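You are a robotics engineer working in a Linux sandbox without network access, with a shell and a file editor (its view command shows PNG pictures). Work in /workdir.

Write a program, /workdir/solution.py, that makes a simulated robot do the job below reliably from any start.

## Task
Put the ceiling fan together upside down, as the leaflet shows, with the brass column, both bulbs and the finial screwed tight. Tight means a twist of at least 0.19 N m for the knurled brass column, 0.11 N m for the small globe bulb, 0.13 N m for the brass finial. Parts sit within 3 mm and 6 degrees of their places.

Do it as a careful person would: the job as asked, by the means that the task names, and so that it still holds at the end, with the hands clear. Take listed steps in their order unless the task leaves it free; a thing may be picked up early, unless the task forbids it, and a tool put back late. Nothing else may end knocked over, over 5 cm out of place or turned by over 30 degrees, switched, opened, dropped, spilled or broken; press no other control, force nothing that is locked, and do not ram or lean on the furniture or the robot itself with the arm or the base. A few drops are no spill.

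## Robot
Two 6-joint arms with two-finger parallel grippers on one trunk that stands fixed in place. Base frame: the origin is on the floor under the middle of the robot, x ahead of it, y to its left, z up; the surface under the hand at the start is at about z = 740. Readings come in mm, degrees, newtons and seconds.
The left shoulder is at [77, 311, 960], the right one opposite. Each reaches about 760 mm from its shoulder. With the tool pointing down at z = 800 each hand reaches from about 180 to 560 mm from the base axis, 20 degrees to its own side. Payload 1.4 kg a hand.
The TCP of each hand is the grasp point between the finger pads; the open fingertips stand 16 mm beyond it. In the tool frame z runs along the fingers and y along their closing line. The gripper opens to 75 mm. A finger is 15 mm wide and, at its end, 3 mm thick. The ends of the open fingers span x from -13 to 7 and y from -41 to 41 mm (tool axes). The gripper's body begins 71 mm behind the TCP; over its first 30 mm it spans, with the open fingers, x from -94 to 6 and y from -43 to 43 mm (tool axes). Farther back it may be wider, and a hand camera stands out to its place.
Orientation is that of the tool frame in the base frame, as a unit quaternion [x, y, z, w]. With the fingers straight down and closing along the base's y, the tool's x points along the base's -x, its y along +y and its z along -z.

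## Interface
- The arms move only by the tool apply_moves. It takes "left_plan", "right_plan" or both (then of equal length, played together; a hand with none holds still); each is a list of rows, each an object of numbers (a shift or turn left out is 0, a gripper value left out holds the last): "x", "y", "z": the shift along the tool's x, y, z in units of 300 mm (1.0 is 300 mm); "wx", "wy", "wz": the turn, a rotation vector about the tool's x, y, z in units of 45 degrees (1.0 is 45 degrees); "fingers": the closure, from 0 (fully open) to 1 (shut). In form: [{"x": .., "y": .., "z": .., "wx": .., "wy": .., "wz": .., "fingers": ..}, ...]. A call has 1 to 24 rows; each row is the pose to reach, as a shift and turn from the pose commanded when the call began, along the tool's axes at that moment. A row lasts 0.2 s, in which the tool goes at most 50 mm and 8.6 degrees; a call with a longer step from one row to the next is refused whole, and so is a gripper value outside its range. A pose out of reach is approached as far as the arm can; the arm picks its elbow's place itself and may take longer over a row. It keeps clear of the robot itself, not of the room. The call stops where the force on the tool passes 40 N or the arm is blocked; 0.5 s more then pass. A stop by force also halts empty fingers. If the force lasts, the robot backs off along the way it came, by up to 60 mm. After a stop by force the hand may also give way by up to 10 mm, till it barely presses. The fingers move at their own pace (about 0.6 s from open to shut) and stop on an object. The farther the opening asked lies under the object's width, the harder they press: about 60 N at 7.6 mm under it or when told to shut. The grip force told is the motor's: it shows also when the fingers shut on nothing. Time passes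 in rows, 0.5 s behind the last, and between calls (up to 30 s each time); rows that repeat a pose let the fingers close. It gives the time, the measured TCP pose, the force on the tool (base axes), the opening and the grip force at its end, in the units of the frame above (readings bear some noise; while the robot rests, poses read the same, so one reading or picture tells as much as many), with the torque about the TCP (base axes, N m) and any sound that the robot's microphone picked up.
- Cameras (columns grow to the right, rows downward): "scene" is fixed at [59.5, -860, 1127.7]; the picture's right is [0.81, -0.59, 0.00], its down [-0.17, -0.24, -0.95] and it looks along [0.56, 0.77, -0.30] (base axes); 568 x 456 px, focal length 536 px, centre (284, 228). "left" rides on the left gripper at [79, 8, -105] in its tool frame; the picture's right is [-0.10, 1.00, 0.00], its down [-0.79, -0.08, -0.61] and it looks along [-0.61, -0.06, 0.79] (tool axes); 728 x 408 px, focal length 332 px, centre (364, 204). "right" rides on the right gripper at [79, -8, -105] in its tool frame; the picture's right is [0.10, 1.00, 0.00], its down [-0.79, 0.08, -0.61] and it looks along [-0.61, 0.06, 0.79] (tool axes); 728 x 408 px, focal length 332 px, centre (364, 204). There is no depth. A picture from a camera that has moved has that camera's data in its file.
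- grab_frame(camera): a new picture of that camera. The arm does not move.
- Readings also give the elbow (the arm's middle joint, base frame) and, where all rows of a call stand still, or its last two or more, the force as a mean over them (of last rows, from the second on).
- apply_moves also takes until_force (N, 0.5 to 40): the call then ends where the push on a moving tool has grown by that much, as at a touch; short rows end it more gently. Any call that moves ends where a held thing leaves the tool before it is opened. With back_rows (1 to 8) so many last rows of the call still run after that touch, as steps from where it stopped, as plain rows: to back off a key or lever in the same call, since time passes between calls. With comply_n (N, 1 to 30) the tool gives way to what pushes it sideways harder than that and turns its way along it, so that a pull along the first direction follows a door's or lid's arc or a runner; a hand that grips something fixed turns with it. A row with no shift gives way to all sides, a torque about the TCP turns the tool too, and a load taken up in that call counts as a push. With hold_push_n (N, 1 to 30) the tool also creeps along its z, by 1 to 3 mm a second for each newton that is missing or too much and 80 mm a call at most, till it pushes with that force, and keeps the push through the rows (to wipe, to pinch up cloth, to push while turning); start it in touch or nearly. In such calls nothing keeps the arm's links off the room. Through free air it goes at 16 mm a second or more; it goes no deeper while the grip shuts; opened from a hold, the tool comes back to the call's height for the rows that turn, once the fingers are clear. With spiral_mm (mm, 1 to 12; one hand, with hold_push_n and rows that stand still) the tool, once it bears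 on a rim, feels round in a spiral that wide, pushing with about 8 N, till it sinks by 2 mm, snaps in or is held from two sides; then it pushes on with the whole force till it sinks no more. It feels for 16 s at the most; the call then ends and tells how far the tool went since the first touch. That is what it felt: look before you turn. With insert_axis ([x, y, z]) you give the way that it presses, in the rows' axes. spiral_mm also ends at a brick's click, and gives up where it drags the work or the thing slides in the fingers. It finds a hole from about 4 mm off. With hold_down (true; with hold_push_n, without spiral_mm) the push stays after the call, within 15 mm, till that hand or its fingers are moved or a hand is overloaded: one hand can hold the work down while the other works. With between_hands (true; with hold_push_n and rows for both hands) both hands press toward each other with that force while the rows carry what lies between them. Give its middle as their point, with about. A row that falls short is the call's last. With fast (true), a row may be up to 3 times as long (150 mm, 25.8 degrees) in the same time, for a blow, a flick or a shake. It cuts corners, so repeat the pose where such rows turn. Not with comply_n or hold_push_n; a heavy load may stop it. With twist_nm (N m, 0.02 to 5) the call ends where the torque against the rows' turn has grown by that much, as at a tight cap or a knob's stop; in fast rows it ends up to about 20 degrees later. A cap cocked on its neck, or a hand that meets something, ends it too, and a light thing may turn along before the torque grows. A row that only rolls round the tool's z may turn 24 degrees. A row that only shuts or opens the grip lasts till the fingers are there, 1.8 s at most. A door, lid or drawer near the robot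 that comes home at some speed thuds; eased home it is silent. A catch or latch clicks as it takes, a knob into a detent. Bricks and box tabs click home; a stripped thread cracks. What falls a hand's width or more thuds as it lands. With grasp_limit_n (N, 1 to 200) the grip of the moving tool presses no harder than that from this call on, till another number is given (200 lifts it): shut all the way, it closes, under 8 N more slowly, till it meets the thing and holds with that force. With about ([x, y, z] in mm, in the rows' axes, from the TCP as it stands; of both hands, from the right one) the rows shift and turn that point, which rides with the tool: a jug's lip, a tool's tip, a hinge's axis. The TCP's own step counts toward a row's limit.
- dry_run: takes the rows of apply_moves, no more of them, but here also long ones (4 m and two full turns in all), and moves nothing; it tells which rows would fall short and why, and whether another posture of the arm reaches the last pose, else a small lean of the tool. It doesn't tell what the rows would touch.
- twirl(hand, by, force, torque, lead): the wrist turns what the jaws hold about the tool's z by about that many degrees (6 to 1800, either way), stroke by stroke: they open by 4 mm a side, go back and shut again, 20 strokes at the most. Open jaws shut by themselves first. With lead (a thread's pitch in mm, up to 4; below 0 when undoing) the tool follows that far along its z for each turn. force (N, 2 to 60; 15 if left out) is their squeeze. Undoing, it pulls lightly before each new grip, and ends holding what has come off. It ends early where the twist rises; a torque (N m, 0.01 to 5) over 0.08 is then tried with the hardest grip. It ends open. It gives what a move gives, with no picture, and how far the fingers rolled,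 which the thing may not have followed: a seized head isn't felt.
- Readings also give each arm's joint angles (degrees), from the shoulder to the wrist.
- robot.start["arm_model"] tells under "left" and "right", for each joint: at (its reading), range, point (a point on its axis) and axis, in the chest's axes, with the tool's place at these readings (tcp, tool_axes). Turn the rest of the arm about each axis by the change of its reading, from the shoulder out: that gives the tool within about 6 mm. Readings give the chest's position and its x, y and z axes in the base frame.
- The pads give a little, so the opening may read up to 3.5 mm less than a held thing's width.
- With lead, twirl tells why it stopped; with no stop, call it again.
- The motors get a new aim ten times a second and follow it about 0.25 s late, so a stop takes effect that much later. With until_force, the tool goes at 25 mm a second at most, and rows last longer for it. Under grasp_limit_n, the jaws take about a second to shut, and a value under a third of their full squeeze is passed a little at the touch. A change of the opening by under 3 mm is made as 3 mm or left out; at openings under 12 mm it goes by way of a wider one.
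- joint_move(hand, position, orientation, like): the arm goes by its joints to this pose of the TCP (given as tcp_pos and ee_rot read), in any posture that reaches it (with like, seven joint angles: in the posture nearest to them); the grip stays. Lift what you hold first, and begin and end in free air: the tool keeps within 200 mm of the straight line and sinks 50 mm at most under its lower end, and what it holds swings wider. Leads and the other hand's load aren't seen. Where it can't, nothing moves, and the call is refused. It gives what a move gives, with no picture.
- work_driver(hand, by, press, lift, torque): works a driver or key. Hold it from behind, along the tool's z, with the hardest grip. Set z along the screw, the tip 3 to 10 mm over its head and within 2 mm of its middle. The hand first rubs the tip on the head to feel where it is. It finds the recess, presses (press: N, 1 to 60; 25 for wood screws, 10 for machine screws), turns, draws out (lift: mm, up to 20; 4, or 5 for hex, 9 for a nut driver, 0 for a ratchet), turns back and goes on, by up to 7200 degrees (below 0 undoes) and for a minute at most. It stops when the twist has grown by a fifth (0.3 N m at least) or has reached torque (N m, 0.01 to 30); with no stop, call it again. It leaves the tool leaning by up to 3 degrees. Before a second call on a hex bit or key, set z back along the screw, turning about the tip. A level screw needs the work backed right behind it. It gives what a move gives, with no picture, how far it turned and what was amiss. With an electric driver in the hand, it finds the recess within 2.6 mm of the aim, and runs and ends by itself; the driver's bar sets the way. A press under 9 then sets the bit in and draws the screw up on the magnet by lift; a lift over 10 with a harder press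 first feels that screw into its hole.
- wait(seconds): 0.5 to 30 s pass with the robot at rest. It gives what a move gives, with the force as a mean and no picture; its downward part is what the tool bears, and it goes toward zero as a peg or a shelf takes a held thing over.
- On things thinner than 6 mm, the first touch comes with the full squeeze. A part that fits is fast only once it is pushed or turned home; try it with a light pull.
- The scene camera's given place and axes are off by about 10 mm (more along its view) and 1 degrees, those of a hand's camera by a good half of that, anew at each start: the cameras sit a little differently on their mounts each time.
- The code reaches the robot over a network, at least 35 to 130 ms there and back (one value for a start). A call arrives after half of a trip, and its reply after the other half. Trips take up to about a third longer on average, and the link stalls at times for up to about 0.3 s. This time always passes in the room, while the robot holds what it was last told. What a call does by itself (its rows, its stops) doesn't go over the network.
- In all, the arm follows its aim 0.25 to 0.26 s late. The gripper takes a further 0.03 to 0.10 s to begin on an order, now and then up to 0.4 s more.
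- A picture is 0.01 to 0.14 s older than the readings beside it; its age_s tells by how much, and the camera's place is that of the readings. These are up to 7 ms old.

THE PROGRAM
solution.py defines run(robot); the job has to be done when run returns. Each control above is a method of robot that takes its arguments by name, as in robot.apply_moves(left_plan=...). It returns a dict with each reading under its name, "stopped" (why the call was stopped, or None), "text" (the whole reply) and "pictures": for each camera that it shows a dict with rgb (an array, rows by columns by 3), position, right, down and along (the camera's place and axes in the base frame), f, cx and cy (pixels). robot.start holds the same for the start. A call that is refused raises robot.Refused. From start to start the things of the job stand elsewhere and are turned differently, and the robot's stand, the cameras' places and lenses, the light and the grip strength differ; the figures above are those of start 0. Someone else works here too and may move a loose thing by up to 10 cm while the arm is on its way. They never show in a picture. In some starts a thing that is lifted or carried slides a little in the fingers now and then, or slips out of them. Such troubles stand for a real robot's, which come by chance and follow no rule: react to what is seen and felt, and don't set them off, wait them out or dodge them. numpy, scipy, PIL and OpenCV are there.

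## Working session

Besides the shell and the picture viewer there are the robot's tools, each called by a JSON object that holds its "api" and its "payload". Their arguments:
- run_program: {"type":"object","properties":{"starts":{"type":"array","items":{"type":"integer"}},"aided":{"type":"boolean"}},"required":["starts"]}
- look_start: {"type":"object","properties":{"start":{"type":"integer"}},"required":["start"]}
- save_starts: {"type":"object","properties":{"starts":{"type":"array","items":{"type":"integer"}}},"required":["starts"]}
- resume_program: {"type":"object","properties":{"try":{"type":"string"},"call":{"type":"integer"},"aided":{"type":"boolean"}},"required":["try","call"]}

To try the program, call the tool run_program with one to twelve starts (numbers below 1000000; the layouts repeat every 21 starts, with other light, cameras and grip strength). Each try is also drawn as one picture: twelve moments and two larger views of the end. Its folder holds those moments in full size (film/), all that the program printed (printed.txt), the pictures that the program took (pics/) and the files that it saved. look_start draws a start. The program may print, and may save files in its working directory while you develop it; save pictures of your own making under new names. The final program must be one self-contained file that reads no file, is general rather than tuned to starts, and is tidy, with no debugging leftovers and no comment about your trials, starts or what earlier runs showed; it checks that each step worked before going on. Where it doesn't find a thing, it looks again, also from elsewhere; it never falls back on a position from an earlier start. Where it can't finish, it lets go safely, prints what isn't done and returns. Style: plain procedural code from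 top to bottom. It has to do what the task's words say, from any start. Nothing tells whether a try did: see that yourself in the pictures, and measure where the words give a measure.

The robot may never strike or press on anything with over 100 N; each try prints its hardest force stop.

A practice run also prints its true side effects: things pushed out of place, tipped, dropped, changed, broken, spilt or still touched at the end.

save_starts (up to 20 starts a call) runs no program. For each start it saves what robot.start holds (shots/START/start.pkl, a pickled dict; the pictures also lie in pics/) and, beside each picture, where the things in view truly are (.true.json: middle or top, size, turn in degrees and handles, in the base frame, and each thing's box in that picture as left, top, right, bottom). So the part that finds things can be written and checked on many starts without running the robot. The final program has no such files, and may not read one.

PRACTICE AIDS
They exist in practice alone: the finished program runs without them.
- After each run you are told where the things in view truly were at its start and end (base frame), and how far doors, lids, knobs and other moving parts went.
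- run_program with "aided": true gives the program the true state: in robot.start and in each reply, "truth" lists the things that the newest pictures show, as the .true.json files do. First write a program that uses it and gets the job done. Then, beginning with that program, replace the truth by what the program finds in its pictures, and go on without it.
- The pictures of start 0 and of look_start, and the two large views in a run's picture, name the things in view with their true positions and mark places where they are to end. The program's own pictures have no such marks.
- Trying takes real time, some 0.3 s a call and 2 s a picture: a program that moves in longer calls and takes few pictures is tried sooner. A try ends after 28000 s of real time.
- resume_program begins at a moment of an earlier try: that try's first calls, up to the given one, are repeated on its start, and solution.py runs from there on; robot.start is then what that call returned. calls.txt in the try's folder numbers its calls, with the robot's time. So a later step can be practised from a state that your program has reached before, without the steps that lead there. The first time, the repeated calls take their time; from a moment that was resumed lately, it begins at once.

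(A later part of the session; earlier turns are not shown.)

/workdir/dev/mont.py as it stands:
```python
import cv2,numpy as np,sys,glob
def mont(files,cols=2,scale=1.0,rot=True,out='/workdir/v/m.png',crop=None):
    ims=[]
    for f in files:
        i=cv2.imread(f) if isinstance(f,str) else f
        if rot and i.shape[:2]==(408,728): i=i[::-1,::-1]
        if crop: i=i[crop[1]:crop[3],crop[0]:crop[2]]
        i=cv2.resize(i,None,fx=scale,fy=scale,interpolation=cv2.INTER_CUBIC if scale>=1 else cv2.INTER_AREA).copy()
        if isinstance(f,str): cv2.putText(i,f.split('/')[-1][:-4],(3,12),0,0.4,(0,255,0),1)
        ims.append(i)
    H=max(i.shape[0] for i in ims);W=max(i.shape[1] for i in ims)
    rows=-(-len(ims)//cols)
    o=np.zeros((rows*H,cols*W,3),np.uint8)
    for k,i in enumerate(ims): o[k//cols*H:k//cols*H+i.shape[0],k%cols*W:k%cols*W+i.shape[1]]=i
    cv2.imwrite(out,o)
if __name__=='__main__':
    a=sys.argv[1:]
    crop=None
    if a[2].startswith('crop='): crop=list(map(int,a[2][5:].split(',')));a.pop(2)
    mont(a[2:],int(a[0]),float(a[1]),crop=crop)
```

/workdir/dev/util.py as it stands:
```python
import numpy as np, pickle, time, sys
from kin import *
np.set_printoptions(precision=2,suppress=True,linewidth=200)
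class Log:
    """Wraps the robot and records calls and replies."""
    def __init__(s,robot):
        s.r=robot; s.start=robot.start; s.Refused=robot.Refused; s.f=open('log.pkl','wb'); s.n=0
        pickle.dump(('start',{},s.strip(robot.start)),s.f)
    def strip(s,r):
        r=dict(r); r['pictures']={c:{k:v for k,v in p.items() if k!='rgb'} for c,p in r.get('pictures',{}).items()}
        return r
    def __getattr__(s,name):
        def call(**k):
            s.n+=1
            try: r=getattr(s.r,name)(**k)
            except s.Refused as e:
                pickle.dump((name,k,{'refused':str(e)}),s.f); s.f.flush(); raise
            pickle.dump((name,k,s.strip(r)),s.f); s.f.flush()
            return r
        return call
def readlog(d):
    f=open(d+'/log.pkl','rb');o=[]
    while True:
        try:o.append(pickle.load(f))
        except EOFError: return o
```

```bash
cd /workdir; cat src/l_*.py src/m_*.py src/z_*.py
```

```text
# ---------------------------------------------------------------- taking and laying down

def rise(hand, way, least):
    """Moves the hand along a way, by at least so much and on till it has room."""
    angles = angles_for(hand, shift(np.outer(np.arange(10, 141, 10), way)) @ tool_of(hand))
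    room = clearance(hand, angles, scene_of(arm=other_hand(hand)), reach=15)
    blocked = (leeway(angles) < -3) | (room < np.maximum.accumulate(room).clip(0, 8) - 3) & (np.maximum.accumulate(room) > 0)
    scores = np.where(np.maximum.accumulate(blocked), -np.inf, room + np.minimum(np.arange(10, 141, 10), least))
    follow(hand, angles[:scores.argmax() + 1], 0.35, free=False)


def leave(hand):
    rise(hand, retreat(tool_of(hand)), 50)


def approach(hand, name, grasp):
    """Brings the open fingers round a part, by way of a close look at it."""
    park(other_hand(hand))
    set_fingers(hand, GRIPS[kind_of(name)].opening)
    tool = pose_of_frame(name) @ grasp
    way = retreat(tool)
    travel(hand, angles_for(hand, shift(way * LIFTS[-1]) @ tool))
    scan(hand, name)
    if name not in job.frames:
        raise Failed("the %s is not where it was" % name)
    if is_loose(name):
        level(name)
        change = six_of(inv(tool) @ pose_of_frame(name) @ grasp)
        if length(change[:3]) > 15 or length(change[3:]) > 20 or not grasp_comfort(hand, name, pose_of_frame(name), grasp[None])[0]:
            raise Failed("the %s lies otherwise than it seemed" % name)
    slide(hand, shift(way * 18) @ pose_of_frame(name) @ grasp)
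    if look(hand, name).share < 0.25 and is_loose(name):
        raise Failed("the %s is not where it was" % name)
    for _ in range(3):
        slide(hand, pose_of_frame(name) @ grasp, 0.3)
        look(hand, name)
        if length((tool_of(hand) - pose_of_frame(name) @ grasp)[:3, 3]) < 2.2:
            break


def close_on(hand, name, squeeze=None):
    """Shuts the fingers on a part and returns its pose in the hand."""
    own = GRIPS[kind_of(name)]
    set_fingers(hand, 0, squeeze or own.squeeze)
    if not grips(hand, name):
        raise Failed("the fingers did not get the %s" % name)
    hold = inv(tool_of(hand)) @ pose_of_frame(name)
    return shift(-apply(hold, own.point) * Y) @ hold


def take(hand, name, grasp):
    approach(hand, name, grasp)
    if is_loose(name):
        job.taken_from = pose_of_frame(name)
    attach(name, hand, close_on(hand, name), [1.5, 0.7, 1.5, 2, 3, 2])
    rise(hand, Z, 40)
    check_hold(hand, name)


def posture_for(hand, name, pose):
    """The angles at which the held part has this pose."""
    return angles_for(hand, pose @ inv(job.frames[name][1]))


def carry(hand, name, pose):
    travel(hand, posture_for(hand, name, pose))
    check_hold(hand, name)


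def lay_down(hand, name, pose):
    """Lays the held part on the felt. The fingers stay round it till it has come to rest."""
    own = GRIPS[kind_of(name)]
    carry(hand, name, shift(35 * Z) @ pose)
    for height, push in ((6, 0), (-1.5, 1.5)):
        slide(hand, shift(height * Z) @ pose @ inv(job.frames[name][1]), 0.25, push=-push * Z, free=not push)
    laid = shift(((pose_of_frame(name) - pose)[:3, 3]) * [1, 1, 0]) @ pose
    set_fingers(hand, own.width + 4)
    attach(name, *resting_place(name, inv(pose_of_frame("board")) @ laid))
    pause(1)
    set_fingers(hand, own.opening)
    look(hand, name)
    leave(hand)
    scan(hand, name)


def plan_move(name):
    """The hand, grasp and new pose with which a loose part is best moved."""
    level(name)
    grasps, merit = moving_grasps(name)
    return best_move(name, HANDS, grasps, [merit * grasp_comfort(hand, name, pose_of_frame(name), grasps) for hand in HANDS])[1:]


def move_aside(name):
    hand, grasp, pose = plan_move(name)
    if hand is None:
        raise Failed("the %s is out of reach" % name)
    take(hand, name, grasp)
    lay_down(hand, name, pose)


def miss_of_motor(goal):
    """The shift, and the turn in degrees, that would bring the motor to a pose."""
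    now = pose_of_frame("motor")
    return (goal - now)[:2, 3], turn_of(goal @ inv(now))[2]


def shove(goal):
    """Slides and turns the motor to a pose by its spindle, taking some of its weight."""
    for tries in range(4):
        way, angle = miss_of_motor(goal)
        if length(way) < 10 + 4 * tries and abs(angle) < 5 + 1.5 * tries:
            return
        hand, grasp, pose = best_shove(goal)
        if hand is None:
            break
        approach(hand, "motor", grasp)
        hold = close_on(hand, "motor")
        for effort in (0.9, 1, 1.2, 1.4):
            way, angle = miss_of_motor(pose)
            if length(way) < 8 and abs(angle) < 4:
                break
            push = effort * unit(np.r_[way, 0.8 * angle]) * [7.5, 7.5, 0.28]
            slide(hand, pose @ inv(hold), 0.35, push=np.r_[push[:2], 8], twist=push[2], free=False)
            follow(hand, angles_for(hand, [shift(((pose @ inv(hold) - tool_of(hand))[2, 3]) * Z) @ tool_of(hand)]), free=False)
            now = inv(pose_of_frame("board")) @ tool_of(hand) @ hold
            attach("motor", "board", shift(now[:3, 3] * [1, 1, 0]) @ spin(Z, heading(now[:3, 0])), [5, 5, 0.2, 0.1, 0.1, 4])
            look(hand)
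        set_fingers(hand, GRIPS["motor"].opening)
        loosen("motor", [1.5, 1.5, 0, 0, 0, 1.5])
        leave(hand)
        scan(hand)
    else:
        way, angle = miss_of_motor(goal)
        if length(way) < 25 and abs(angle) < 11:
            return
    raise Failed("the motor can't be brought into place")


# ---------------------------------------------------------------- seating a part

def seat_pose(name):
    """The part's seat, turned as the part now is, as far as it may be."""
    carrier, pose = job.seats[name]
    pose = pose_of_frame(carrier) @ pose
    turned = heading((inv(pose) @ pose_of_frame(name))[:3, 0])
    return pose @ spin(Z, turned if is_round(name) else turned - wrap(turned, 180))


def offset(name):
    """Where a part's tip is from its place in the seat, and how the part is turned from that."""
    pose, now, tip = seat_pose(name), pose_of_frame(name), SEATS[kind_of(name)].tip
    return np.r_[apply(now, tip) - apply(pose, tip), turn_of(now @ inv(pose))]


def tip_rates(hand, name, angles):
    """How the held part's tip moves with each joint, in mm a degree."""
    links = true_links(hand, angles)
    tip = apply(links[6] @ job.frames[name][1], SEATS[kind_of(name)].tip)
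    return np.radians(np.cross(joint_axes(links), tip - links[:6, :3, 3])).T


def look_twice(hand, name):
    """Looks at the held part with both cameras."""
    check_hold(hand, name)
    look(other_hand(hand), name)


def hover_posture(hand, name):
    """The posture from which the shoulder alone brings the part down into the mouth of its seat."""
    angles = posture_for(hand, name, shift(SEATS[kind_of(name)].entry * Z) @ seat_pose(name))
    angles[1] += 7 / tip_rates(hand, name, angles)[2, 1]
    return angles


def line_up(hand, name):
    """Brings the part just over the mouth of its seat: first with all joints, then finely with the wrist."""
    own = SEATS[kind_of(name)]
    slide(hand, true_links(hand, hover_posture(hand, name) - [0.3, 0.6, 0.6, 0.7, 0.6, 0.6])[6], 0.3)
    look_twice(hand, name)
    for _ in range(4):
        goal = hover_posture(hand, name)
        settle(hand, goal)
        errors = job.angles[hand] - goal
        miss = tip_rates(hand, name, goal) @ errors
        if length(miss[:2]) < 2.5 and abs(miss[2]) < 3 and np.abs(errors).max() < 0.7:
            break
    look_twice(hand, name)
    for _ in range(10):
        rates = tip_rates(hand, name, job.angles[hand])
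        trim = np.linalg.solve(rates[:, [1, 3, 4]], own.entry * Z - offset(name)[:3])[1:]
        misses = (rates[:2, 3:5] - np.outer(rates[:2, 1], rates[2, 3:5]) / rates[2, 1]) * trim
        if length(misses.sum(1)) < own.slack:
            break
        settle(hand, job.angles[hand] + np.r_[0, 0, 0, trim, 0], 3 + np.flatnonzero(length(misses.T) > 0.45 * own.slack))


def sink(hand, name, depth):
    """Lowers the held part with the shoulder alone."""
    rows = 3 + int(abs(depth) / 6)
    change = np.eye(6)[1] * -depth / tip_rates(hand, name, job.angles[hand])[2, 1]
    drive(hand, job.angles[hand] + np.outer(np.arange(1, rows + 1) / rows, change), free=False)


def rub(hand, name):
    """Rubs a part that rests on the rim of its seat from side to side, so that it finds its way in."""
    rates = tip_rates(hand, name, job.angles[hand])
    out, sweeps = unit(-rates[:, 3] * [1, 1, 0]), np.arange(1, 19) / 3
    way = np.outer(sweeps / 3, out) + np.outer(1.6 * np.arcsin(np.sin(sweeps * np.pi)), np.cross(Z, out)) - 2.5 * Z
    rows = np.tile(job.angles[hand], (len(way), 1))
    rows[:, [1, 3, 4]] += np.linalg.solve(rates[:, [1, 3, 4]], way.T).T
    drive(hand, rows, push=-Z, free=False)


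def enter(hand, name):
    """Gets the held part into the mouth of its seat."""
    own = SEATS[kind_of(name)]
    enough = own.entry - (0.6 if kind_of(name) in THREADS else 3.5)
    for _ in range(6):
        line_up(hand, name)
        for _ in range(2):
            sink(hand, name, offset(name)[2] - own.entry + 7)
            if not own.entry - 5 < offset(name)[2] < own.entry - 2:
                break
        if offset(name)[2] > enough:
            rub(hand, name)
        look_twice(hand, name)
        if offset(name)[2] < enough and length(offset(name)[:2]) < 2 + 2 * own.slack:
            return
        slide(hand, shift(16 * Z) @ tool_of(hand), 0.3, free=False)
    raise Failed("the %s won't go in" % name)


def lower(hand, name):
    """Lets an entered part down onto its seat, pressing harder where it catches."""
    push = 1
    while push < 9:
        height = offset(name)[2]
        goal = shift(max(height - 20, -2) * Z) @ seat_pose(name)
        slide(hand, goal @ inv(job.frames[name][1]), 0.15, push=-push * Z, free=False)
        if not 1 < offset(name)[2] < height - 3:
            look_twice(hand, name)
            if offset(name)[2] < 1.5:
                return
            push *= 2
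    raise Failed("the %s won't go down" % name)


def let_go(hand, name):
    """Opens the fingers from a part that the fan now bears, and takes the hand away."""
    carrier = job.seats[name][0]
    height = max(offset(name)[2], 0) if kind_of(name) in THREADS else 0
    pose = shift(height * Z) @ inv(pose_of_frame(carrier)) @ seat_pose(name)
    set_fingers(hand, GRIPS[kind_of(name)].width + 12)
    attach(name, carrier, pose, SEATS[kind_of(name)].play)
    look(hand, name)
    leave(hand)
    seen = look(hand, name)
    if seen.share < 0.25 and seen.amount > plain_amount(name):
        forget(name)
        raise Failed("the %s has not stayed in its seat" % name)


# ---------------------------------------------------------------- screwing
# The arms can't stand a hand upright over the fan. So a slanting hand rolls the loose part down its thread
# between the fingers, and then grips it and swings round its axis to tighten it.

def swing(hand, name, angle, **options):
    """Swings the hand round a part's axis."""
    turns = spin(Z, np.linspace(0, angle, int(abs(angle) / 3) + 2)[1:], seat_pose(name)[:3, 3])
    follow(hand, angles_for(hand, turns @ tool_of(hand)), 0.4, free=False, **options)


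def start_thread(hand, name):
    """Tries with a light pull whether the thread of an entered part has bitten, and turns it if not."""
    for _ in range(3):
        angles, height = job.angles[hand], offset(name)[2]
        sink(hand, name, -7)
        check_hold(hand, name)
        risen = offset(name)[2] - height
        follow(hand, [angles], 0.3, free=False)
        if risen < 3:
            return
        swing(hand, name, -15, push=-3 * Z)
    raise Failed("the thread of the %s does not bite" % name)


def roll(hand, name, grasp, force):
    """Strokes a part with the left finger going out and with the right one coming back, which turns it clockwise."""
    tool = shift(-min(THREADS[kind_of(name)][1] + 1, 9) * Z) @ pose_of_frame(name) @ grasp
    out = unit(tool[:3, 2] * [1, 1, 0])
    places = np.r_[0, np.tile([0, 0.25, 0.75, 1, 1, 0.75, 0.25, 0], 5), 0]
    sides = np.r_[0, np.tile(np.repeat([-1, 1], 4), 5), 0]
    drive(hand, angles_for(hand, shift(np.outer(places, out) * STROKE) @ tool),
          push=force * np.outer(sides, np.cross(Z, out)), free=False)


def roll_down(hand, name, grasp):
    """Rolls a part down till it sinks no more."""
    set_fingers(hand, GRIPS[kind_of(name)].width + 4)
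    for _ in range(12):
        height = offset(name)[2]
        roll(hand, name, grasp, 3.5)
        carrier, pose = job.frames[name]
        job.frames[name] = (carrier, shift(-np.clip(height, 0, 2) * Z) @ pose)
        loosen(name, [0, 0, 2, 0, 0, 0])
        look(hand, name)
        if offset(name)[2] > height - 0.6:
            return


def twist_of(hand):
    """The twist with which the hand is turning clockwise."""
    return job.reply[hand + "_torque"][2]


def screw_tight(name):
    """Screws a part down till it bears more than the tight twist."""
    hand, grasp = best_turning_grasp(name)
    approach(hand, name, grasp)
    for _ in range(12):
        roll_down(hand, name, grasp)
        slide(hand, pose_of_frame(name) @ grasp, 0.3)
        done = tighten(hand, name)
        set_fingers(hand, GRIPS[kind_of(name)].width + 12)
        slide(hand, pose_of_frame(name) @ grasp, 0.3)
        look(hand, name)
        if done:
            return leave(hand)
    raise Failed("the %s does not get tight" % name)


# ---------------------------------------------------------------- the job
# Far sockets are out of reach, so the motor is turned between the paddles. For each paddle in turn:
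# how far the motor has been turned by then, and the bearing of its socket.

PADDLE_TURNS = {"paddle 2": (0, -84), "paddle 1": (90, -84), "paddle 3": (78, 84), "paddle 4": (114, -150)}


def clear_hands():
    """Lays down what the hands hold, and takes them out of the way."""
    for hand in HANDS:
        for name in riders(hand):
            if not grips(hand, name):
                forget(name)
                continue
            rise(hand, Z, 20)
            pose = best_move(name, [hand], inv(job.frames[name][1])[None], [np.ones(1)])[3]
            lay_down(hand, name, job.taken_from if pose is None else pose)
        if job.reply[hand + "_grasp_force"] > 2:
            set_fingers(hand, min(opening_of(hand) + 12, 75))
        if clearance(hand, job.angles[hand], scene_of()) < 12:
            leave(hand)
    for hand in HANDS:
        park(hand)
        scan(hand)


def persist(step, *arguments):
    """Tries a step again and again, clearing the hands in between."""
    for tries_left in range(8, -1, -1):
        try:
            if tries_left < 8:
                clear_hands()
            return step(*arguments)
        except Failed:
            if not tries_left:
                raise


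def make_ready(name):
    """Moves a part that is in the fan's way, or that could not be taken once the paddles are on."""
    for _ in range(3):
        find(name)
        level(name)
        in_way = gap_of(name, pose_of_frame(name), swept_by_fan(), 10) < 6
        if not in_way and later_comfort(name, pose_of_frame(name)) >= 0.12:
            return
        hand, grasp, pose = plan_move(name)
        if hand is None or not in_way and later_comfort(name, pose) < 0.12:
            return
        take(hand, name, grasp)
        lay_down(hand, name, pose)


def tidy():
    for name in ORDER[4:]:
        persist(make_ready, name)


def choose_seat(name):
    own, bearing = SEATS[kind_of(name)], heading(pose_of_frame("motor")[:3, 0])
    pose = shift(own.height * Z)
    if name == "pan":
        pose = pose @ spin(Z, -90 * round(bearing / 90))
    if kind_of(name) == "bulb":
        side = np.sign(pose_of_frame("pan")[1, 1]) * (1 if name == "bulb 1" else -1)
        pose = pose @ shift(side * LAMP_AT * Y)
    job.seats[name] = (own.carrier, pose)


def put_in(name):
    """Takes a part, if need be by way of a handier spot, and seats it in the fan."""
    find(name)
    score, hand, grasp = best_fitting_grasp(name)
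    if score < 0.02:
        move_aside(name)
        score, hand, grasp = best_fitting_grasp(name)
    if hand is None:
        raise Failed("no hand can bring the %s to its seat" % name)
    take(hand, name, grasp)
    score, pose = best_seat_pose(hand, name, inv(job.frames[name][1]))
    if not score:
        raise Failed("the %s sits badly in the hand" % name)
    carry(hand, name, shift(SEATS[kind_of(name)].above * Z) @ pose)
    watch(other_hand(hand), name, pose)
    look(other_hand(hand), name)
    enter(hand, name)
    if kind_of(name) in THREADS:
        start_thread(hand, name)
    else:
        lower(hand, name)
    let_go(hand, name)


def fit_paddle(name, nominal):
    find(name)
    shove(best_stand(name, nominal))
    put_in(name)


def fit_paddles():
    choose_site()
    bearing = heading(pose_of_frame("motor")[:3, 0])
    first = bearing + wrap(PADDLE_TURNS["paddle 2"][1] - 45 - bearing, 90)
    for name, (turned, bearing) in PADDLE_TURNS.items():
        socket = 45 + 90 * round((bearing - first - turned - 45) / 90)
        job.seats[name] = ("motor", spin(Z, socket) @ shift(SOCKET_AT, 0, SEATS["paddle"].height))
        tidy()
        persist(fit_paddle, name, job.site @ spin(Z, first + turned))
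        job.done.append(name)
    tidy()
    persist(shove, job.site @ spin(Z, first + turned))


def fit_part(name):
    choose_seat(name)
    persist(put_in, name)
    if kind_of(name) in THREADS:
        persist(screw_tight, name)
    job.done.append(name)


def sort_bulbs():
    """Makes the bulb that lies farther to the left the first, which goes into the left lamp."""
    if pose_of_frame("bulb 1")[1, 3] < pose_of_frame("bulb 2")[1, 3]:
        for table in (job.frames, job.slots):
            table["bulb 1"], table["bulb 2"] = table["bulb 2"], table["bulb 1"]


def begin(robot):
    job.robot, job.done, job.seats, job.last_seen, job.aims = robot, [], {}, {}, {}
    job.more_lead = {hand: np.zeros((2, 6)) for hand in HANDS}
    begin_tracking(robot.start)
    for hand in HANDS:
        aim_at_rest(hand)


def run(robot):
    begin(robot)
    try:
        persist(survey)
        for name in NAMES:
            persist(find, name)
        sort_bulbs()
        fit_paddles()
        for name in ORDER[4:]:
            fit_part(name)
    except Failed as trouble:
        print("Stopped, as %s. Not done: %s." % (trouble, ", ".join(name for name in ORDER if name not in job.done)))
    try:
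        persist(clear_hands)
    except Failed as trouble:
        print("The hands are not clear, as %s." % trouble)
```

```bash
cd /workdir; cat dev/head.py dev/hooks.py dev/variants.py dev/fake.py dev/both.sh dev/tr.sh dev/show.py dev/zoom.py dev/sub.py; cat solution.py
```

```text
import os,sys,shutil
os.environ['OMP_NUM_THREADS']=os.environ['OPENBLAS_NUM_THREADS']='1'
sys.path.insert(0,'/workdir/dev')
exec(open('/workdir/dev/lib.py').read())
cv2.setNumThreads(1)
"""Development hooks: logging of looks and moves. exec'd into the program's globals."""
import copy,traceback
DEV=SimpleNamespace(f=None,n=0,open=None,seen=[],depth=0,truth=[],t0=time.time())
def flush_look():
    if DEV.open:
        cam,before,meta=DEV.open;DEV.open=None
        say('#%d'%DEV.n,cam[0].upper(),'; '.join(s for _,s in DEV.seen))
        after=dict(frames=dict(job.frames),errors=dict(job.errors))
        with open('looks.pkl','ab') as f: pickle.dump((DEV.n,cam,[n for n,_ in DEV.seen],before,after,meta,DEV.truth),f)
def say(*a):
    flush_look()
    if DEV.f is None: DEV.f=open('trace.txt','w')
    print('%6.1f'%job.reply['t']+' '*DEV.depth,*a,file=DEV.f,flush=True)
def state(h):
    r=job.reply;return 'F%s M%s o%.1f g%.0f'%(fmt(r.get(h+'_mean force',r[h+'_contact_force'])),fmt(r[h+'_torque'],2),r[h+'_opening'],r[h+'_grasp_force'])
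def fmt(v,d=1): return '['+' '.join('%g'%(round(float(x),d)+0.0) for x in np.ravel(v))+']'
def snapshot(): return {k:copy.deepcopy(v) for k,v in vars(job).items() if k not in('robot','reply')}|{'reply':{k:v for k,v in job.reply.items() if k not in('pictures','truth')}}
_sight=sight
def sight(picture,camera,name,*a,**k):
    before=pose_of_frame(name);eye=pose_of_frame(camera+' camera');out=_sight(picture,camera,name,*a,**k)
    m=middle_of(name);d=apply(inv(pose_of_frame(camera+' camera'))@pose_of_frame(name),m)-apply(inv(eye)@before,m)
    if out.amount>8: DEV.seen.append((name,'%s %d/%.2f%s'%(name.replace('paddle ','P').replace('bulb ','B'),out.amount,out.share,fmt(d) if length(d)>.75 else '')))
    return out
def picture_from(hand):
    flush_look();r=job.robot.grab_frame(camera=hand);p=r['pictures'][hand];DEV.n+=1;DEV.seen=[];DEV.truth=r.get('truth',[])
    os.makedirs('j',exist_ok=True);cv2.imwrite('j/%d.jpg'%DEV.n,p['rgb'][...,::-1],[cv2.IMWRITE_JPEG_QUALITY,96,cv2.IMWRITE_JPEG_SAMPLING_FACTOR,cv2.IMWRITE_JPEG_SAMPLING_FACTOR_444])
    before=snapshot();before['cov']=before['cov'].astype(np.float32);DEV.open=(hand,before,{k:p[k] for k in('f','cx','cy')})
    return prepare(p)
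def true_of(*kinds): return ' '.join('%s%s y%g t%g'%(KIND[t['name']],fmt(t['centre']),t['yaw'],t['tilt']) for t in DEV.truth if KIND.get(t['name']) in kinds)
_take_readings=take_readings
class TimeUp(Exception): pass
DEV.budget=1e9
def take_readings(reply):
    if time.time()-DEV.t0>DEV.budget: raise TimeUp()
    flush_look();_take_readings(reply)
    for line in reply['text'].split('\n'):
        if re.search('sound|heard|microphone|click|crack|thud',line): say('SOUND',line)
    if reply.get('stopped'): say('STOPPED',reply['stopped'])
import re
def brief(a):
    if isinstance(a,np.ndarray): return fmt(six_of(a),0) if a.shape==(4,4) else fmt(a,1) if a.size<7 else '..'
    return '%.3g'%a if isinstance(a,float) else getattr(a,'__name__',str(a))
def traced(fname,enter=True,after=None):
    f=globals()[fname]
    def g(*a,**k):
        label=fname+' '+' '.join(brief(x) for x in a)
        if enter: say('>',label)
        DEV.depth+=enter
        try: r=f(*a,**k)
        except Failed as e:
            if not hasattr(e,'said'): say('FAILED in',fname,':',e);e.said=True
            raise
        finally: DEV.depth-=enter
        if after: say('=',fname,after(r,*a))
        return r
    g.__name__=fname;globals()[fname]=g
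def at_seat(r,h,n,*a): return fmt(offset(n))+' '+state(h) if n in job.frames else ''
def held(h): return riders(h)[0] if riders(h) else None
for _n in ('put_in','screw_tight','clear_hands','shove','take','lay_down','enter','survey'): traced(_n)
for _n in ('line_up','sink','rub','lower','start_thread'): traced(_n,False,at_seat)
traced('swing',False,lambda r,h,n,ang,*a:'%g yaw %.1f '%(ang,heading(tool_of(h)[:3,1])-90)+at_seat(r,h,n))
traced('let_go',False,lambda r,h,n,*a:at_seat(r,h,n)+' '+true_of('motor',kind_of(n)))
traced('look_twice',False,at_seat)
traced('settle',False,lambda r,h,g,*a:fmt(job.angles[h]-g,2)+(fmt(offset(held(h))) if held(h) in job.seats else ''))
traced('close_on',False,lambda r,h,n,*a:state(h)+' '+fmt(six_of(r))+' '+true_of(kind_of(n),'motor'))
traced('forget',False,lambda r,n:n)
traced('best_fitting_grasp',False,lambda r,n:'%.2f %s %s'%(r[0],r[1],brief(pose_of_frame(n)@r[2]) if r[1] else ''))
traced('plan_move',False,lambda r,n:'%s %s -> %s'%(n,r[0],brief(r[2]) if r[0] else ''))
traced('best_seat_pose',False,None)
traced('best_turning_grasp',False,lambda r,n:'%s pitch %.0f %s'%(r[0],angle_between(r[1][:3,2],-Z),fmt(joint_angles(r[0],pose_of_frame(n)@r[1]),0)))
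traced('roll',False,lambda r,h,n,*a:at_seat(r,h,n))
traced('miss_of_motor',False,lambda r,g:fmt(r[0])+' %.1f '%r[1]+true_of('motor'))
def checkpoint(label):
    with open('state_%s.pkl'%label.replace(' ',''),'wb') as f: pickle.dump((job.robot.n,snapshot()),f)
    say('CHECKPOINT',label,'call',job.robot.n,'cpu %.0f real %.0f'%(time.process_time(),time.time()-DEV.t0))
def resume(robot,run,label):
    n,s=pickle.load(open('/workdir/runs/%s/state_%s.pkl'%(run,label),'rb'))
    for k,v in s.items(): setattr(job,k,v)
    job.robot=Log(robot);job.robot.n=n
_persist=persist
def persist(step,*a):
    if step.__name__ in('put_in','screw_tight','shove','fit_paddle'): checkpoint(step.__name__[:3]+'_'+(a[0] if isinstance(a[0],str) else str(len(job.done))))
    return _persist(step,*a)
_run=run
def run(robot,body=None):
    try: (body or _run)(Log(robot))
    except TimeUp: say('TIME UP')
    except Exception as e: say('CRASH',traceback.format_exc());print('CRASH',repr(e))
    say('END',job.done,'cpu %.0f real %.0f'%(time.process_time(),time.time()-DEV.t0))
def body_short(names):
    def body(robot):
        begin(robot);survey()
        for name in ['motor',*names]: persist(find,name)
        if 'bulb 1' in job.frames and 'bulb 2' in job.frames: sort_bulbs()
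        job.site=shift(pose_of_frame('motor')[:3,3])
        for name in names: fit_part(name)
        persist(clear_hands)
    return body
BODIES=dict(S=body_short(['column','shade','washer','finial']),F=body_short(['column','finial']),B=body_short(['cover','pan','bulb 1','bulb 2']))
"""kinematic run of the whole program with perfect perception: python fake.py "[0,1]" seed [v]"""
import os;os.environ['OMP_NUM_THREADS']=os.environ['OPENBLAS_NUM_THREADS']='1'
exec(open('/workdir/dev/y1.py').read().split("if __name__")[0].replace('from lib import *',"exec(open('/workdir/dev/lib.py').read())"))
V=len(sys.argv)>3;OUT=[];CLOCK=[0]
def note(*a):
    OUT.append(' '.join(map(str,a)))
    if V: print('%5.0f'%CLOCK[0],*a,flush=True)
good=SimpleNamespace(share=.7,amount=100,evidence=10)
def drive(hand,angles,push=0*Z,twist=0.,free=True):
    angles=np.asarray(angles);CLOCK[0]+=.2*(len(angles)+3)+.6
    if leeway(angles).min()<-4: note('LIMIT',hand,leeway(angles).min().round(1),sys._getframe(2).f_code.co_name,sys._getframe(3).f_code.co_name)
    job.angles[hand]=angles[-1].clip(LOWEST,HIGHEST)
    pts=points_of(bodies_of(hand)[1:5],true_links(hand,angles.clip(LOWEST,HIGHEST))).astype(np.float32)
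    for n,sc in [(n,[body_of(n)]) for n in parts() if n not in(CUR[0],*riders(hand))]+[('arm',arm_shapes(other_hand(hand)))]:
        g=gaps(pts,sc,5).min()
        if g<(0.5 if CUR[0]!='washer' else -1.5): note('NEAR',hand,n,g.round(1),sys._getframe(2).f_code.co_name,sys._getframe(3).f_code.co_name,CUR[0])
CUR=[None]
def set_fingers(hand,opening,squeeze=200): job.reply[hand+'_opening']=opening or GRIPS[kind_of(CUR[0])].width-1;job.reply[hand+'_grasp_force']=0 if opening else 20;CLOCK[0]+=1.4
def pause(s=.5): pass
def picture_from(h): return None
def sight(*a,**k): return good
def seek(*a): pass
def check_hold(h,n): pass
def tighten(*a): return True
def twist_of(h): return 1
_approach=approach
def approach(h,n,g): CUR[0]=n;_approach(h,n,g)
_sink=sink
def sink(h,n,d):
    if d>0: _sink(h,n,min(d,offset(n)[2]-SEATS[kind_of(n)].entry+(1.5 if kind_of(n) in THREADS else 9)))
def wrapf(name,post=None):
    f=globals()[name]
    def g(*a,**k):
        try: r=f(*a,**k)
        except Failed as e:
            if not hasattr(e,'s'): e.s=1;note('FAILED',name,e)
            raise
        if post: post(r,*a)
        return r
    globals()[name]=g
for n in 'route approach put_in shove enter screw_tight move_aside'.split(): wrapf(n)
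wrapf('lay_down',lambda r,h,n,p:note('%s->%s%s'%(n,p[:2,3].round().astype(int),'^' if p[2,2]>.99 else '')))
wrapf('best_stand',lambda r,n,p:(V or np.abs(r-p).max()>.01) and note(n,'stand',six_of(shift(-p[:3,3])@r@inv(p)@shift(p[:3,3]))[[0,1,5]].round().astype(int)))
wrapf('best_fitting_grasp',lambda r,n:(V or r[0]<.2) and note('%s %s%.2f'%(n,(r[1] or '-')[0],r[0])))
wrapf('best_turning_grasp',lambda r,n:V and note('turn %s %s'%(n,r[0][0]),joint_angles(r[0],pose_of_frame(n)@r[1]).round()))
wrapf('viewpoint',lambda r,*a:r is None and note('no view',CUR[0]))
exec(open('/workdir/dev/variants.py').read())
if os.environ.get('VAR'):
    def run(r):
        try: BODIES[os.environ['VAR']](r)
        except Failed as e: print('Stopped',e)
for k in eval(sys.argv[1]):
    _s=sight;t0=time.time();OUT.clear();CLOCK[0]=0;setup(k,k+int(sys.argv[2]));job.last_seen={}
    def begin(robot): pass
    run(None);print(k,'robot %.0f s, cpu %.0f s:'%(CLOCK[0],time.time()-t0),'' if V else ' | '.join(dict.fromkeys(OUT)).replace('paddle ','P').replace('bulb ','B'),flush=True)
cd /workdir/dev
(timeout 570 python fake.py "list($1)[::2]" $2 > /tmp/f0.txt 2>&1) & timeout 570 python fake.py "list($1)[1::2]" $2 > /tmp/f1.txt 2>&1; wait; cat /tmp/f0.txt /tmp/f1.txt | sed 's/Not done.*//' | cut -c1-${3:-420}
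# tr.sh run [from to] : trace without looks
awk -v a=${2:-0} -v b=${3:-99999} '$1+0>=a && $1+0<=b' /workdir/runs/$1/trace.txt | grep -v -E '^ *[0-9.]+ +#' | cut -c1-${4:-170}
"""show.py run look-numbers [scale] [cols] [crop]; a negative number draws no lines"""
from lib import *
import copy
def looks(run):
    f=open('/workdir/runs/%s/looks.pkl'%run,'rb');o={}
    while True:
        try: e=pickle.load(f)
        except Exception: return o
        o[e[0]]=SimpleNamespace(n=e[0],cam=e[1],names=e[2],before=e[3],after=e[4],meta=e[5],truth=e[6],run=run)
def restore(e,after=False):
    for k,v in e.before.items(): setattr(job,k,copy.deepcopy(v))
    job.cov=job.cov.astype(float)
    if after: job.frames=dict(e.after['frames']);job.errors=dict(e.after['errors'])
    rgb=cv2.imread('/workdir/runs/%s/j/%d.jpg'%(e.run,e.n))[...,::-1];p=prepare(dict(e.meta,rgb=rgb));p['raw']=rgb;return p
if __name__=='__main__':
    L=looks(sys.argv[1]);ims=[];a=sys.argv[3:];s=float(a[0]) if a else .7;crop=eval(a[2]) if len(a)>2 else None
    for n in eval('['+sys.argv[2]+']'):
        e=L[abs(n)];p=restore(e,True);ims.append(draw(p,e.cam,[x for x in e.names if x in job.frames] if n>0 else [],s=s,crop=crop,label='%d %s'%(n,e.cam)))
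    mont(ims,int(a[1]) if len(a)>1 else 2,1,rot=False)
"""zoom.py run looks name [half-size px] [scale] [cols]: crops round a part's tip; negative look = no lines"""
from show import *
L=looks(sys.argv[1]);name=sys.argv[3];a=sys.argv[4:];ims=[]
for n in eval('['+sys.argv[2]+']'):
    e=L[abs(n)];p=restore(e,True)
    if name not in job.frames: p=restore(e,False)
    c=apply(inv(pose_of_frame(e.cam+' camera'))@pose_of_frame(name),SEATS[kind_of(name)].tip+5*Z if kind_of(name) in SEATS else middle_of(name))
    h=max(20,int(float(a[0]) if a else 35)*p['f']/c[2]);u,v=np.array([727,407])-project(p,c);W=int(a[1]) if len(a)>1 else 280;s=W/2/h
    im=draw(p,e.cam,[x for x in dict.fromkeys(e.names) if x in job.frames] if n>0 else [],s=s)
    im=cv2.getRectSubPix(im,(W,W),(float(u*s),float(v*s)));cv2.putText(im,'%d %s'%(n,e.cam),(3,14),0,.5,(0,255,255),1);ims.append(im)
mont(ims,int(a[2]) if len(a)>2 else 4,1,rot=False)
def sub(f,a,b,n=1):
    f='/workdir/src/'+f if '/' not in f else f
    s=open(f).read(); assert a in s,(f,a); open(f,'w').write(s.replace(a,b,n))
def cut(f,start,end,new):
    """replace from start up to (not including) end; end None = file end"""
    f='/workdir/src/'+f if '/' not in f else f
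    s=open(f).read(); a=s.index(start); b=len(s) if end is None else s.index(end,a+1); open(f,'w').write(s[:a]+new+s[b:])
def func(f,name,new):
    """replace a top-level function"""
    import re
    f='/workdir/src/'+f if '/' not in f else f
    s=open(f).read(); a=s.index('\ndef '+name+'(')+1; m=re.compile(r'\n\n\n(?=\S)').search(s,a); b=m.start()+1 if m else len(s)
    new=new.strip('\n')
    open(f,'w').write(s[:a]+new+'\n'+s[b:] if new else (s[:a]+s[b+2:] if m else s[:a].rstrip('\n')+'\n'))
exec(open('/workdir/dev/head.py').read())
START=int(os.getcwd().split('start')[-1])
PLAN={43:('S',3.5,0),47:('S',4.5,0),51:('F',2.5,1),55:('F',3.5,1),49:('F',4.5,1),50:('B',3.5,1),54:('B',2.5,1),59:('B',4.5,1)}
VAR,FORCE,ALL=PLAN.get(START,('P',3.5,0))
_roll=roll
def roll(hand,name,grasp,force): _roll(hand,name,grasp,FORCE)
def tighten(hand,name):
    yaw=lambda:heading(tool_of(hand)[:3,1]);y0=yaw()
    for squeeze,twists in ((20,(0.06,0.12,0.18,0.24,0.3)),(200,(0.24,0.32,0.4,0.5,0.6)))[:1+(ALL or name=='finial')]:
        close_on(hand,name,squeeze)
        for tw in twists:
            for k in range(8):
                y=yaw();swing(hand,name,-1,twist=-tw);look(hand,name);say('  twist',tw,'went %.1f'%(yaw()-y),true_of('motor',kind_of(name)))
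                if abs(wrap(yaw()-y0))>35: return twist_of(hand)>0.25
                if abs(yaw()-y)<1.2 or twist_of(hand)>0.33: break
        follow(hand,[job.angles[hand]],free=False)
    return True
exec(compile(open('/workdir/dev/hooks.py').read(),'hooks','exec'))
exec(open('/workdir/dev/variants.py').read())
DEV.budget=55*60
_go=run
def run(robot): _go(robot,BODIES.get(VAR))
```

```bash
cd /workdir; ls runs | tail -30; ls runs/016_start44; cat dev/y1.py dev/lib.py
```

```text
013_start1
013_start2
013_start3
013_start4
013_start6
014_start21
014_start23
014_start24
014_start25
014_start27
014_start31
014_start35
014_start37
014_start39
014_start41
015_start12
015_start15
015_start17
016_start43
016_start44
016_start47
016_start48
016_start49
016_start50
016_start51
016_start53
016_start54
016_start55
016_start56
016_start59
calls.txt
film
film.png
j
log.pkl
looks.pkl
pics
printed.txt
solution.py
trace.txt
"""kinematic dry run of the plan on a layout"""
from lib import *
def setup(k,seed):
    s=pickle.load(open(f'/workdir/shots/{k}/start.pkl','rb'));begin_tracking(s);T=shot_truth(k);dice=np.random.default_rng(seed)
    job.errors['left'][:6]=dice.normal(size=6)*ARM_SPREAD[:6];job.errors['right'][:6]=dice.normal(size=6)*ARM_SPREAD[:6]
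    P=sorted(T['fan paddle'],key=lambda t:t['centre'][1]);p=truth_pose(P[1]);B=shift(*p[:2,3],FELT)@spin(Z,P[1]['yaw'])@shift(200.3,325,0)
    attach('board','world',B,[1]*6);put=lambda n,T:attach(n,'board',inv(B)@T,[1]*6)
    for i,t in enumerate(P): put('paddle %d'%(i+1),truth_pose(t) if t['tilt']<5 else truth_pose(dict(t,tilt=4))@spin(X,-11))
    L={0:[-188.2,591.8,14.7,-10.4,5.6,-34.2],4:[-174,564.5,14.9,-21.4,3.9,-6.5],20:[-204,569.4,14.3,-11.4,4.9,-26.3]}
    if k in L: attach('paddle 4','board',nudge(np.array(L[k])),[1]*6)
    for n,v in T.items():
        kd=KIND.get(n)
        for i,t in enumerate(v):
            if kd in('motor','cover','pan','shade','column','washer'): put(kd,truth_pose(dict(t,tilt=0)))
            if kd in('bulb','finial'): put(kd+(' %d'%(i+1) if kd=='bulb' else ''),shift(*t['centre'][:2],FELT)@spin(Z,{719:126,729:-100,787:-126,723:121}.get(int(t['centre'][0]),dice.uniform(0,360)))@shift(11 if kd=='bulb' else -5,0,0)@RESTS[kd][0][0])
    job.done=[];job.seats={}
    for h in HANDS: job.angles[h]=angles_for(h,tool_pose([300,SHOULDERS[h][1]*1.1,1020],0,15))
    return put
def pitch_of(T): return angle_between(T[:3,2],-Z)*(1 if T[2,0]<0 else -1)
if __name__=='__main__':
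  for k in eval(sys.argv[1]):
    put=setup(k,k+int(sys.argv[2]));t0=time.time();choose_site();o=['%d site %s'%(k,six_of(job.site)[[0,1,5]].round().astype(int))]
    def stage(n,why):
        level(n);G,m=moving_grasps(n);s,h,g,p=best_move(n,HANDS,G,[m*grasp_comfort(h,n,pose_of_frame(n),G) for h in HANDS])
        if h is None: o.append('%s:no'%n);return
        if why!='way' and later_comfort(n,p)<.12: o.append('%s:later'%n);return
        o.append('%s:%s %s%.2f p%d->%s%s %.2f'%(n,why,h[0],s,pitch_of(pose_of_frame(n)@g),p[:2,3].round().astype(int),'^' if p[2,2]>.99 else '',later_comfort(n,p)));put(n,p)
    def tidy(way_only):
        for n in ORDER[4:]:
            level(n)
            if gap_of(n,pose_of_frame(n),swept_by_fan(),10)<6: stage(n,'way')
            elif not way_only and later_comfort(n,pose_of_frame(n))<.12: stage(n,'%.2f'%later_comfort(n,pose_of_frame(n)))
    def shove(goal):
        for i in range(4):
            d=six_of(inv(goal)@pose_of_frame('motor'))
            if length(d[:2])<6 and abs(d[5])<4: return
            h,g,T=best_shove(goal)
            if h is None: o.append('SHOVE FAILS');put('motor',goal);return
            put('motor',T)
    def fit_(n,carrier,pose):
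        job.seats[n]=(carrier,pose);level(n);s,h,g=best_fitting_grasp(n)
        if h is None: o.append('%s FAILS'%n)
        elif s<.5 and (s<.25 or kind_of(n) not in('paddle','bulb')): o.append('%s %s%.2f p%d'%(n,h[0],s,pitch_of(g)))
        attach(n,carrier,pose,[1]*6);job.done.append(n)
    def paddle(n,head):
        a=45+90*round((head-heading(pose_of_frame('motor')[:3,0])-45)/90);fit_(n,'motor',spin(Z,a)@shift(SOCKET_AT,0,SOCKET_TOP))
    tidy(False);base=job.site@spin(Z,90*round((heading(pose_of_frame('motor')[:3,0])-51)/90)+51)
    shove(base);paddle('paddle 2',-84);tidy(False);shove(base@spin(Z,90));tidy(False);paddle('paddle 1',-84);shove(base@spin(Z,78));paddle('paddle 4',84);tidy(False);shove(base@spin(Z,114));paddle('paddle 3',-150)
    for n in ORDER[4:]:
        S=SEATS[kind_of(n)];pose=shift(0,0,S.height)
        if n=='pan': pose=pose@spin(Z,-90*round(heading(pose_of_frame('motor')[:3,0])/90))
        if kind_of(n)=='bulb': pose=pose@shift(0,LAMP_AT*(1 if n=='bulb 1' else -1),0)
        fit_(n,S.carrier,pose)
        if kind_of(n) in('column','bulb','finial') and len(sys.argv)>3:
            g=GRIPS[kind_of(n)];o.append(str([[5*len(stroke_of(h,n,tool_pose(g.point,-np.arange(0,360,5),p)@shift(-g.pad))) for p in (45,55,65,75)] for h in HANDS]))
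    print(' | '.join(o).replace('paddle ','P').replace('bulb ','B').replace(':0.00',':'),'%.0fs'%(time.time()-t0),flush=True)
import glob,json,pickle,sys,os,time
for _f in sorted(glob.glob('/workdir/src/*.py')): exec(compile(open(_f).read(),_f,'exec'))
np.set_printoptions(precision=2,suppress=True,linewidth=200)
from mont import mont
from util import Log
def rawpic(path):
    j=json.load(open(path[:-4]+'.json')); j['rgb']=cv2.imread(path)[...,::-1]; return j
def loadpic(path):
    j=rawpic(path); p=prepare(j); p['path']=path; p['raw']=j['rgb']; return p
def readlog(d):
    f=open(d+'/log.pkl','rb');o=[]
    while True:
        try:o.append(pickle.load(f))
        except Exception: return o
def shot_truth(k):
    T={}
    for c in ('scene','left','right'):
        for t in json.load(open(f'/workdir/shots/{k}/pics/000_{c}.true.json'))['things']:
            if all(u['centre']!=t['centre'] for u in T.setdefault(t['name'],[])): T[t['name']].append(t)
    return T
def plot(panels,cols=3,W=420,H=300,out='/workdir/v/m.png'):
    """panels: list of (title,[(x,y,bgr,line)])"""
    ims=[]
    for title,series in panels:
        im=np.full((H,W,3),255,np.uint8);xs=np.concatenate([s[0] for s in series]);ys=np.concatenate([s[1] for s in series])
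        lo=np.array([xs.min(),ys.min()]);hi=np.array([xs.max(),ys.max()]);sp=(hi-lo)+1e-9;lo=lo-.05*sp;sp=sp*1.1
        f=lambda x,y:(int((x-lo[0])/sp[0]*(W-1)),int(H-1-(y-lo[1])/sp[1]*(H-1)))
        for a in (0,1):
            st=10**np.floor(np.log10(sp[a]/3));st*=1 if sp[a]/st<9 else 2 if sp[a]/st<18 else 5
            for v in np.arange(np.ceil(lo[a]/st),(lo[a]+sp[a])/st)*st:
                p=f(v,v);c=(150,)*3 if abs(v)<1e-9 else (225,)*3
                cv2.line(im,(p[0],0) if a==0 else (0,p[1]),(p[0],H) if a==0 else (W,p[1]),c);cv2.putText(im,'%g'%round(v,6),(p[0]+2,H-3) if a==0 else (2,p[1]-2),0,.35,(0,0,0))
        for x,y,c,line in series:
            P=[f(a,b) for a,b in zip(x,y)]
            for p in P: cv2.circle(im,p,2,c,-1)
            if line: cv2.polylines(im,[np.array(P)],False,c)
        cv2.putText(im,title,(40,14),0,.5,(0,0,0));cv2.rectangle(im,(0,0),(W-1,H-1),(0,0,0));ims.append(im)
    mont(ims,cols,1,out=out)
COL=[(0,0,255),(255,0,0),(0,160,0),(0,0,0),(200,0,200),(0,160,200)]
def pose_of(r,h):
    T=shift(np.array(r[h+'_tcp_pos']));T[:3,:3]=Rotation.from_quat(r[h+'_ee_rot']).as_matrix();return T
KIND={'ceiling fan motor':'motor','fan paddle':'paddle','hub cover':'cover','lamp pan':'pan','amber lamp shade':'shade','thick black washer':'washer','knurled brass column':'column','small globe bulb':'bulb','brass finial':'finial','tan felt board':'board'}
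def draw(pic,camera,names=None,s=1.5,crop=None,rot=True,label=None):
    im=cv2.resize(np.ascontiguousarray(pic['raw'][...,::-1]),None,fx=s,fy=s,interpolation=cv2.INTER_CUBIC)
    back=inv(pose_of_frame(camera+' camera'))
    for n in (parts() if names is None else names):
        sh,bl=(finger_outline(n,opening_of(n)),[]) if n in HANDS else (SHAPES[kind_of(n)],[(a,back@b,c) for a,b,c in blinds_for(camera,n)])
        T=back@pose_of_frame(n);l=visible_lines(pic,sh,T,bl);px,nn=trace(pic,l,T)
        for p,d,t in zip(px,unit(nn),l['tones']):
            f=lambda p:tuple(int(v) for v in ((p+0.5)*s-0.5)*16)
            cv2.circle(im,f(p),10,(0,255,0),-1,cv2.LINE_AA,4)
            if t: cv2.line(im,f(p),f(p+2*d),(0,255,255),1,cv2.LINE_AA,4)
    if rot and pic['raw'].shape[0]==408: im=im[::-1,::-1]
    if crop: im=im[int(crop[1]*s):int(crop[3]*s),int(crop[0]*s):int(crop[2]*s)]
    im=np.ascontiguousarray(im)
    if label: cv2.putText(im,label,(3,14),0,.5,(0,255,255),1)
    return im
def frames_of(run):
    """yields (call index, last reply, camera, path) for each grab_frame of a logged run"""
    d='/workdir/runs/'+run;log=readlog(d);last=log[0][2]
    files={c:[f for f in sorted(glob.glob(d+'/pics/*_%s.png'%c),key=lambda f:int(os.path.basename(f).split('_')[0]))][1:] for c in ('left','right','scene')}
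    for i,(n,k,r) in enumerate(log):
        if 'left_tcp_pos' in r: last=r
        if n=='grab_frame' and files[k['camera']]: yield i,last,k['camera'],files[k['camera']].pop(0)
def start_of(run):
    d='/workdir/runs/'+run;s=dict(readlog(d)[0][2]);s['pictures']={c:rawpic(f'{d}/pics/000_{c}.png') for c in ('left','right','scene')};return s
def truth_pose(t):
    k=KIND[t['name']];c=np.array(t['centre'])
    if k=='paddle': return shift(c)@spin(Z,t['yaw'])@spin(Y,t['tilt'])@shift(-123.7,0,4.5)
    if k=='board': return shift(c[0],c[1],749)@spin(Z,t['yaw']+90)
    return shift(c[0],c[1],c[2]-t['size'][2]/2 if t['tilt'] else 749)@spin(Z,t['yaw']+90)
def truth_init(things,spread=.5,skip=('bulb','finial')):
    n={}
    for t in things:
        k=KIND.get(t['name'])
        if k is None or k in skip: continue
        n[k]=n.get(k,0)+1;name=k+(' %d'%n[k] if k in('paddle','bulb') else '')
        attach(name,'world',truth_pose(t),[4,4,4,3,3,3] if k=='paddle' or t['tilt'] else [spread,spread,.2,.1,.1,.5])
```

```bash
cd /workdir; bash dev/tr.sh 016_start44 0 200 200 | head -50; awk '$1+0>=55 && $1+0<=110' runs/016_start44/trace.txt | cut -c1-260
```

```text
   1.9 > survey 
  34.8 = plan_move column right -> [471 -503 750 0 0 -26]
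  34.8 > take right column [-7 -3 38 -24 136 9]
  49.0  = close_on F[-0.2 -0.1 0.1] M[0 -0.01 -0.02] o23.0 g60 [20.9 0 33.9 23.1 -136 -8.9] motor[565 -50 835] y-90 t0 column[395 -5 799] y-90 t0
  51.2 > lay_down right column [471 -503 750 0 0 -26]
  64.5  SOUND heard: thud, thud
  68.3  = forget column
  77.9 = forget bulb 1
 181.4 > clear_hands 
  56.9  #13 R column 66/0.77; board 117/0.69[-0.5 -4.4 -1.8]
  64.5  SOUND heard: thud, thud
  65.5  #14 R board 85/0.55[-0.4 -2.2 -0.4]; column 102/0.13
  68.3  #15 R board 125/0.69[-0.6 -1.6 0]; shade 73/0.78; column 112/0.11
  68.3  = forget column
  74.4 #16 R board 193/0.71[2.3 -0.2 -0.5]; shade 109/0.81; P2 200/0.55[0.6 0 -0.7]; washer 39/0.84[0.1 0.6 -0.5]
  77.9 #17 R motor 9/0.52[0.5 0.4 -0.5]; board 169/0.64[0 1.2 0.3]; shade 90/0.76[0.9 -0.1 0.1]; P2 133/0.69; B1 18/0.21; B1 18/0.35
  77.9 = forget bulb 1
  81.4 #18 R motor 13/0.63[-0.2 -1.5 0.7]; board 346/0.58; P2 227/0.62; finial 19/0.73
  85.2 #19 R motor 443/0.60; board 159/0.74; shade 127/0.82[-0.5 -0.8 -1.1]; pan 93/0.55; cover 12/0.58; P1 20/0.57; P2 143/0.63[-0.7 -0.4 0.4]; P3 35/0.65; P4 21/0.54; finial 23/0.62; B2 50/0.58
  88.6 #20 R motor 215/0.67[-0.4 -1.5 0.7]; board 267/0.55; P2 176/0.56; finial 23/0.53; B1 34/0.43[-3.4 -3.7 -2.8]; B2 35/0.62
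  92.6 #21 R board 43/0.54[0.4 3.2 1.2]; shade 104/0.77[-1.1 -2.1 -0.4]; P2 36/0.78
  96.1 #22 R motor 66/0.71[-1.1 -0.8 1.2]; board 218/0.64; shade 31/0.84[0.8 1.2 -0.2]; P2 252/0.76; finial 32/0.63; B1 17/0.43; B2 42/0.48
  99.0 #23 R board 50/0.48[0.7 1 0.4]; shade 105/0.74[0.7 0.2 0.3]; P2 40/0.80; B1 13/0.46[-0.6 -0.9 -0.6]
 102.8 #24 R board 19/0.47; shade 102/0.74[1 0.9 0.1]
 106.2 #25 R board 39/0.60[-0.5 -0.6 -0.1]; shade 124/0.79[-2.4 0.6 -0.6]
 109.2 #26 R motor 543/0.68; board 200/0.69; shade 56/0.86; pan 78/0.74; cover 25/0.67; P2 63/0.84; finial 34/0.57; B2 9/0.32
```

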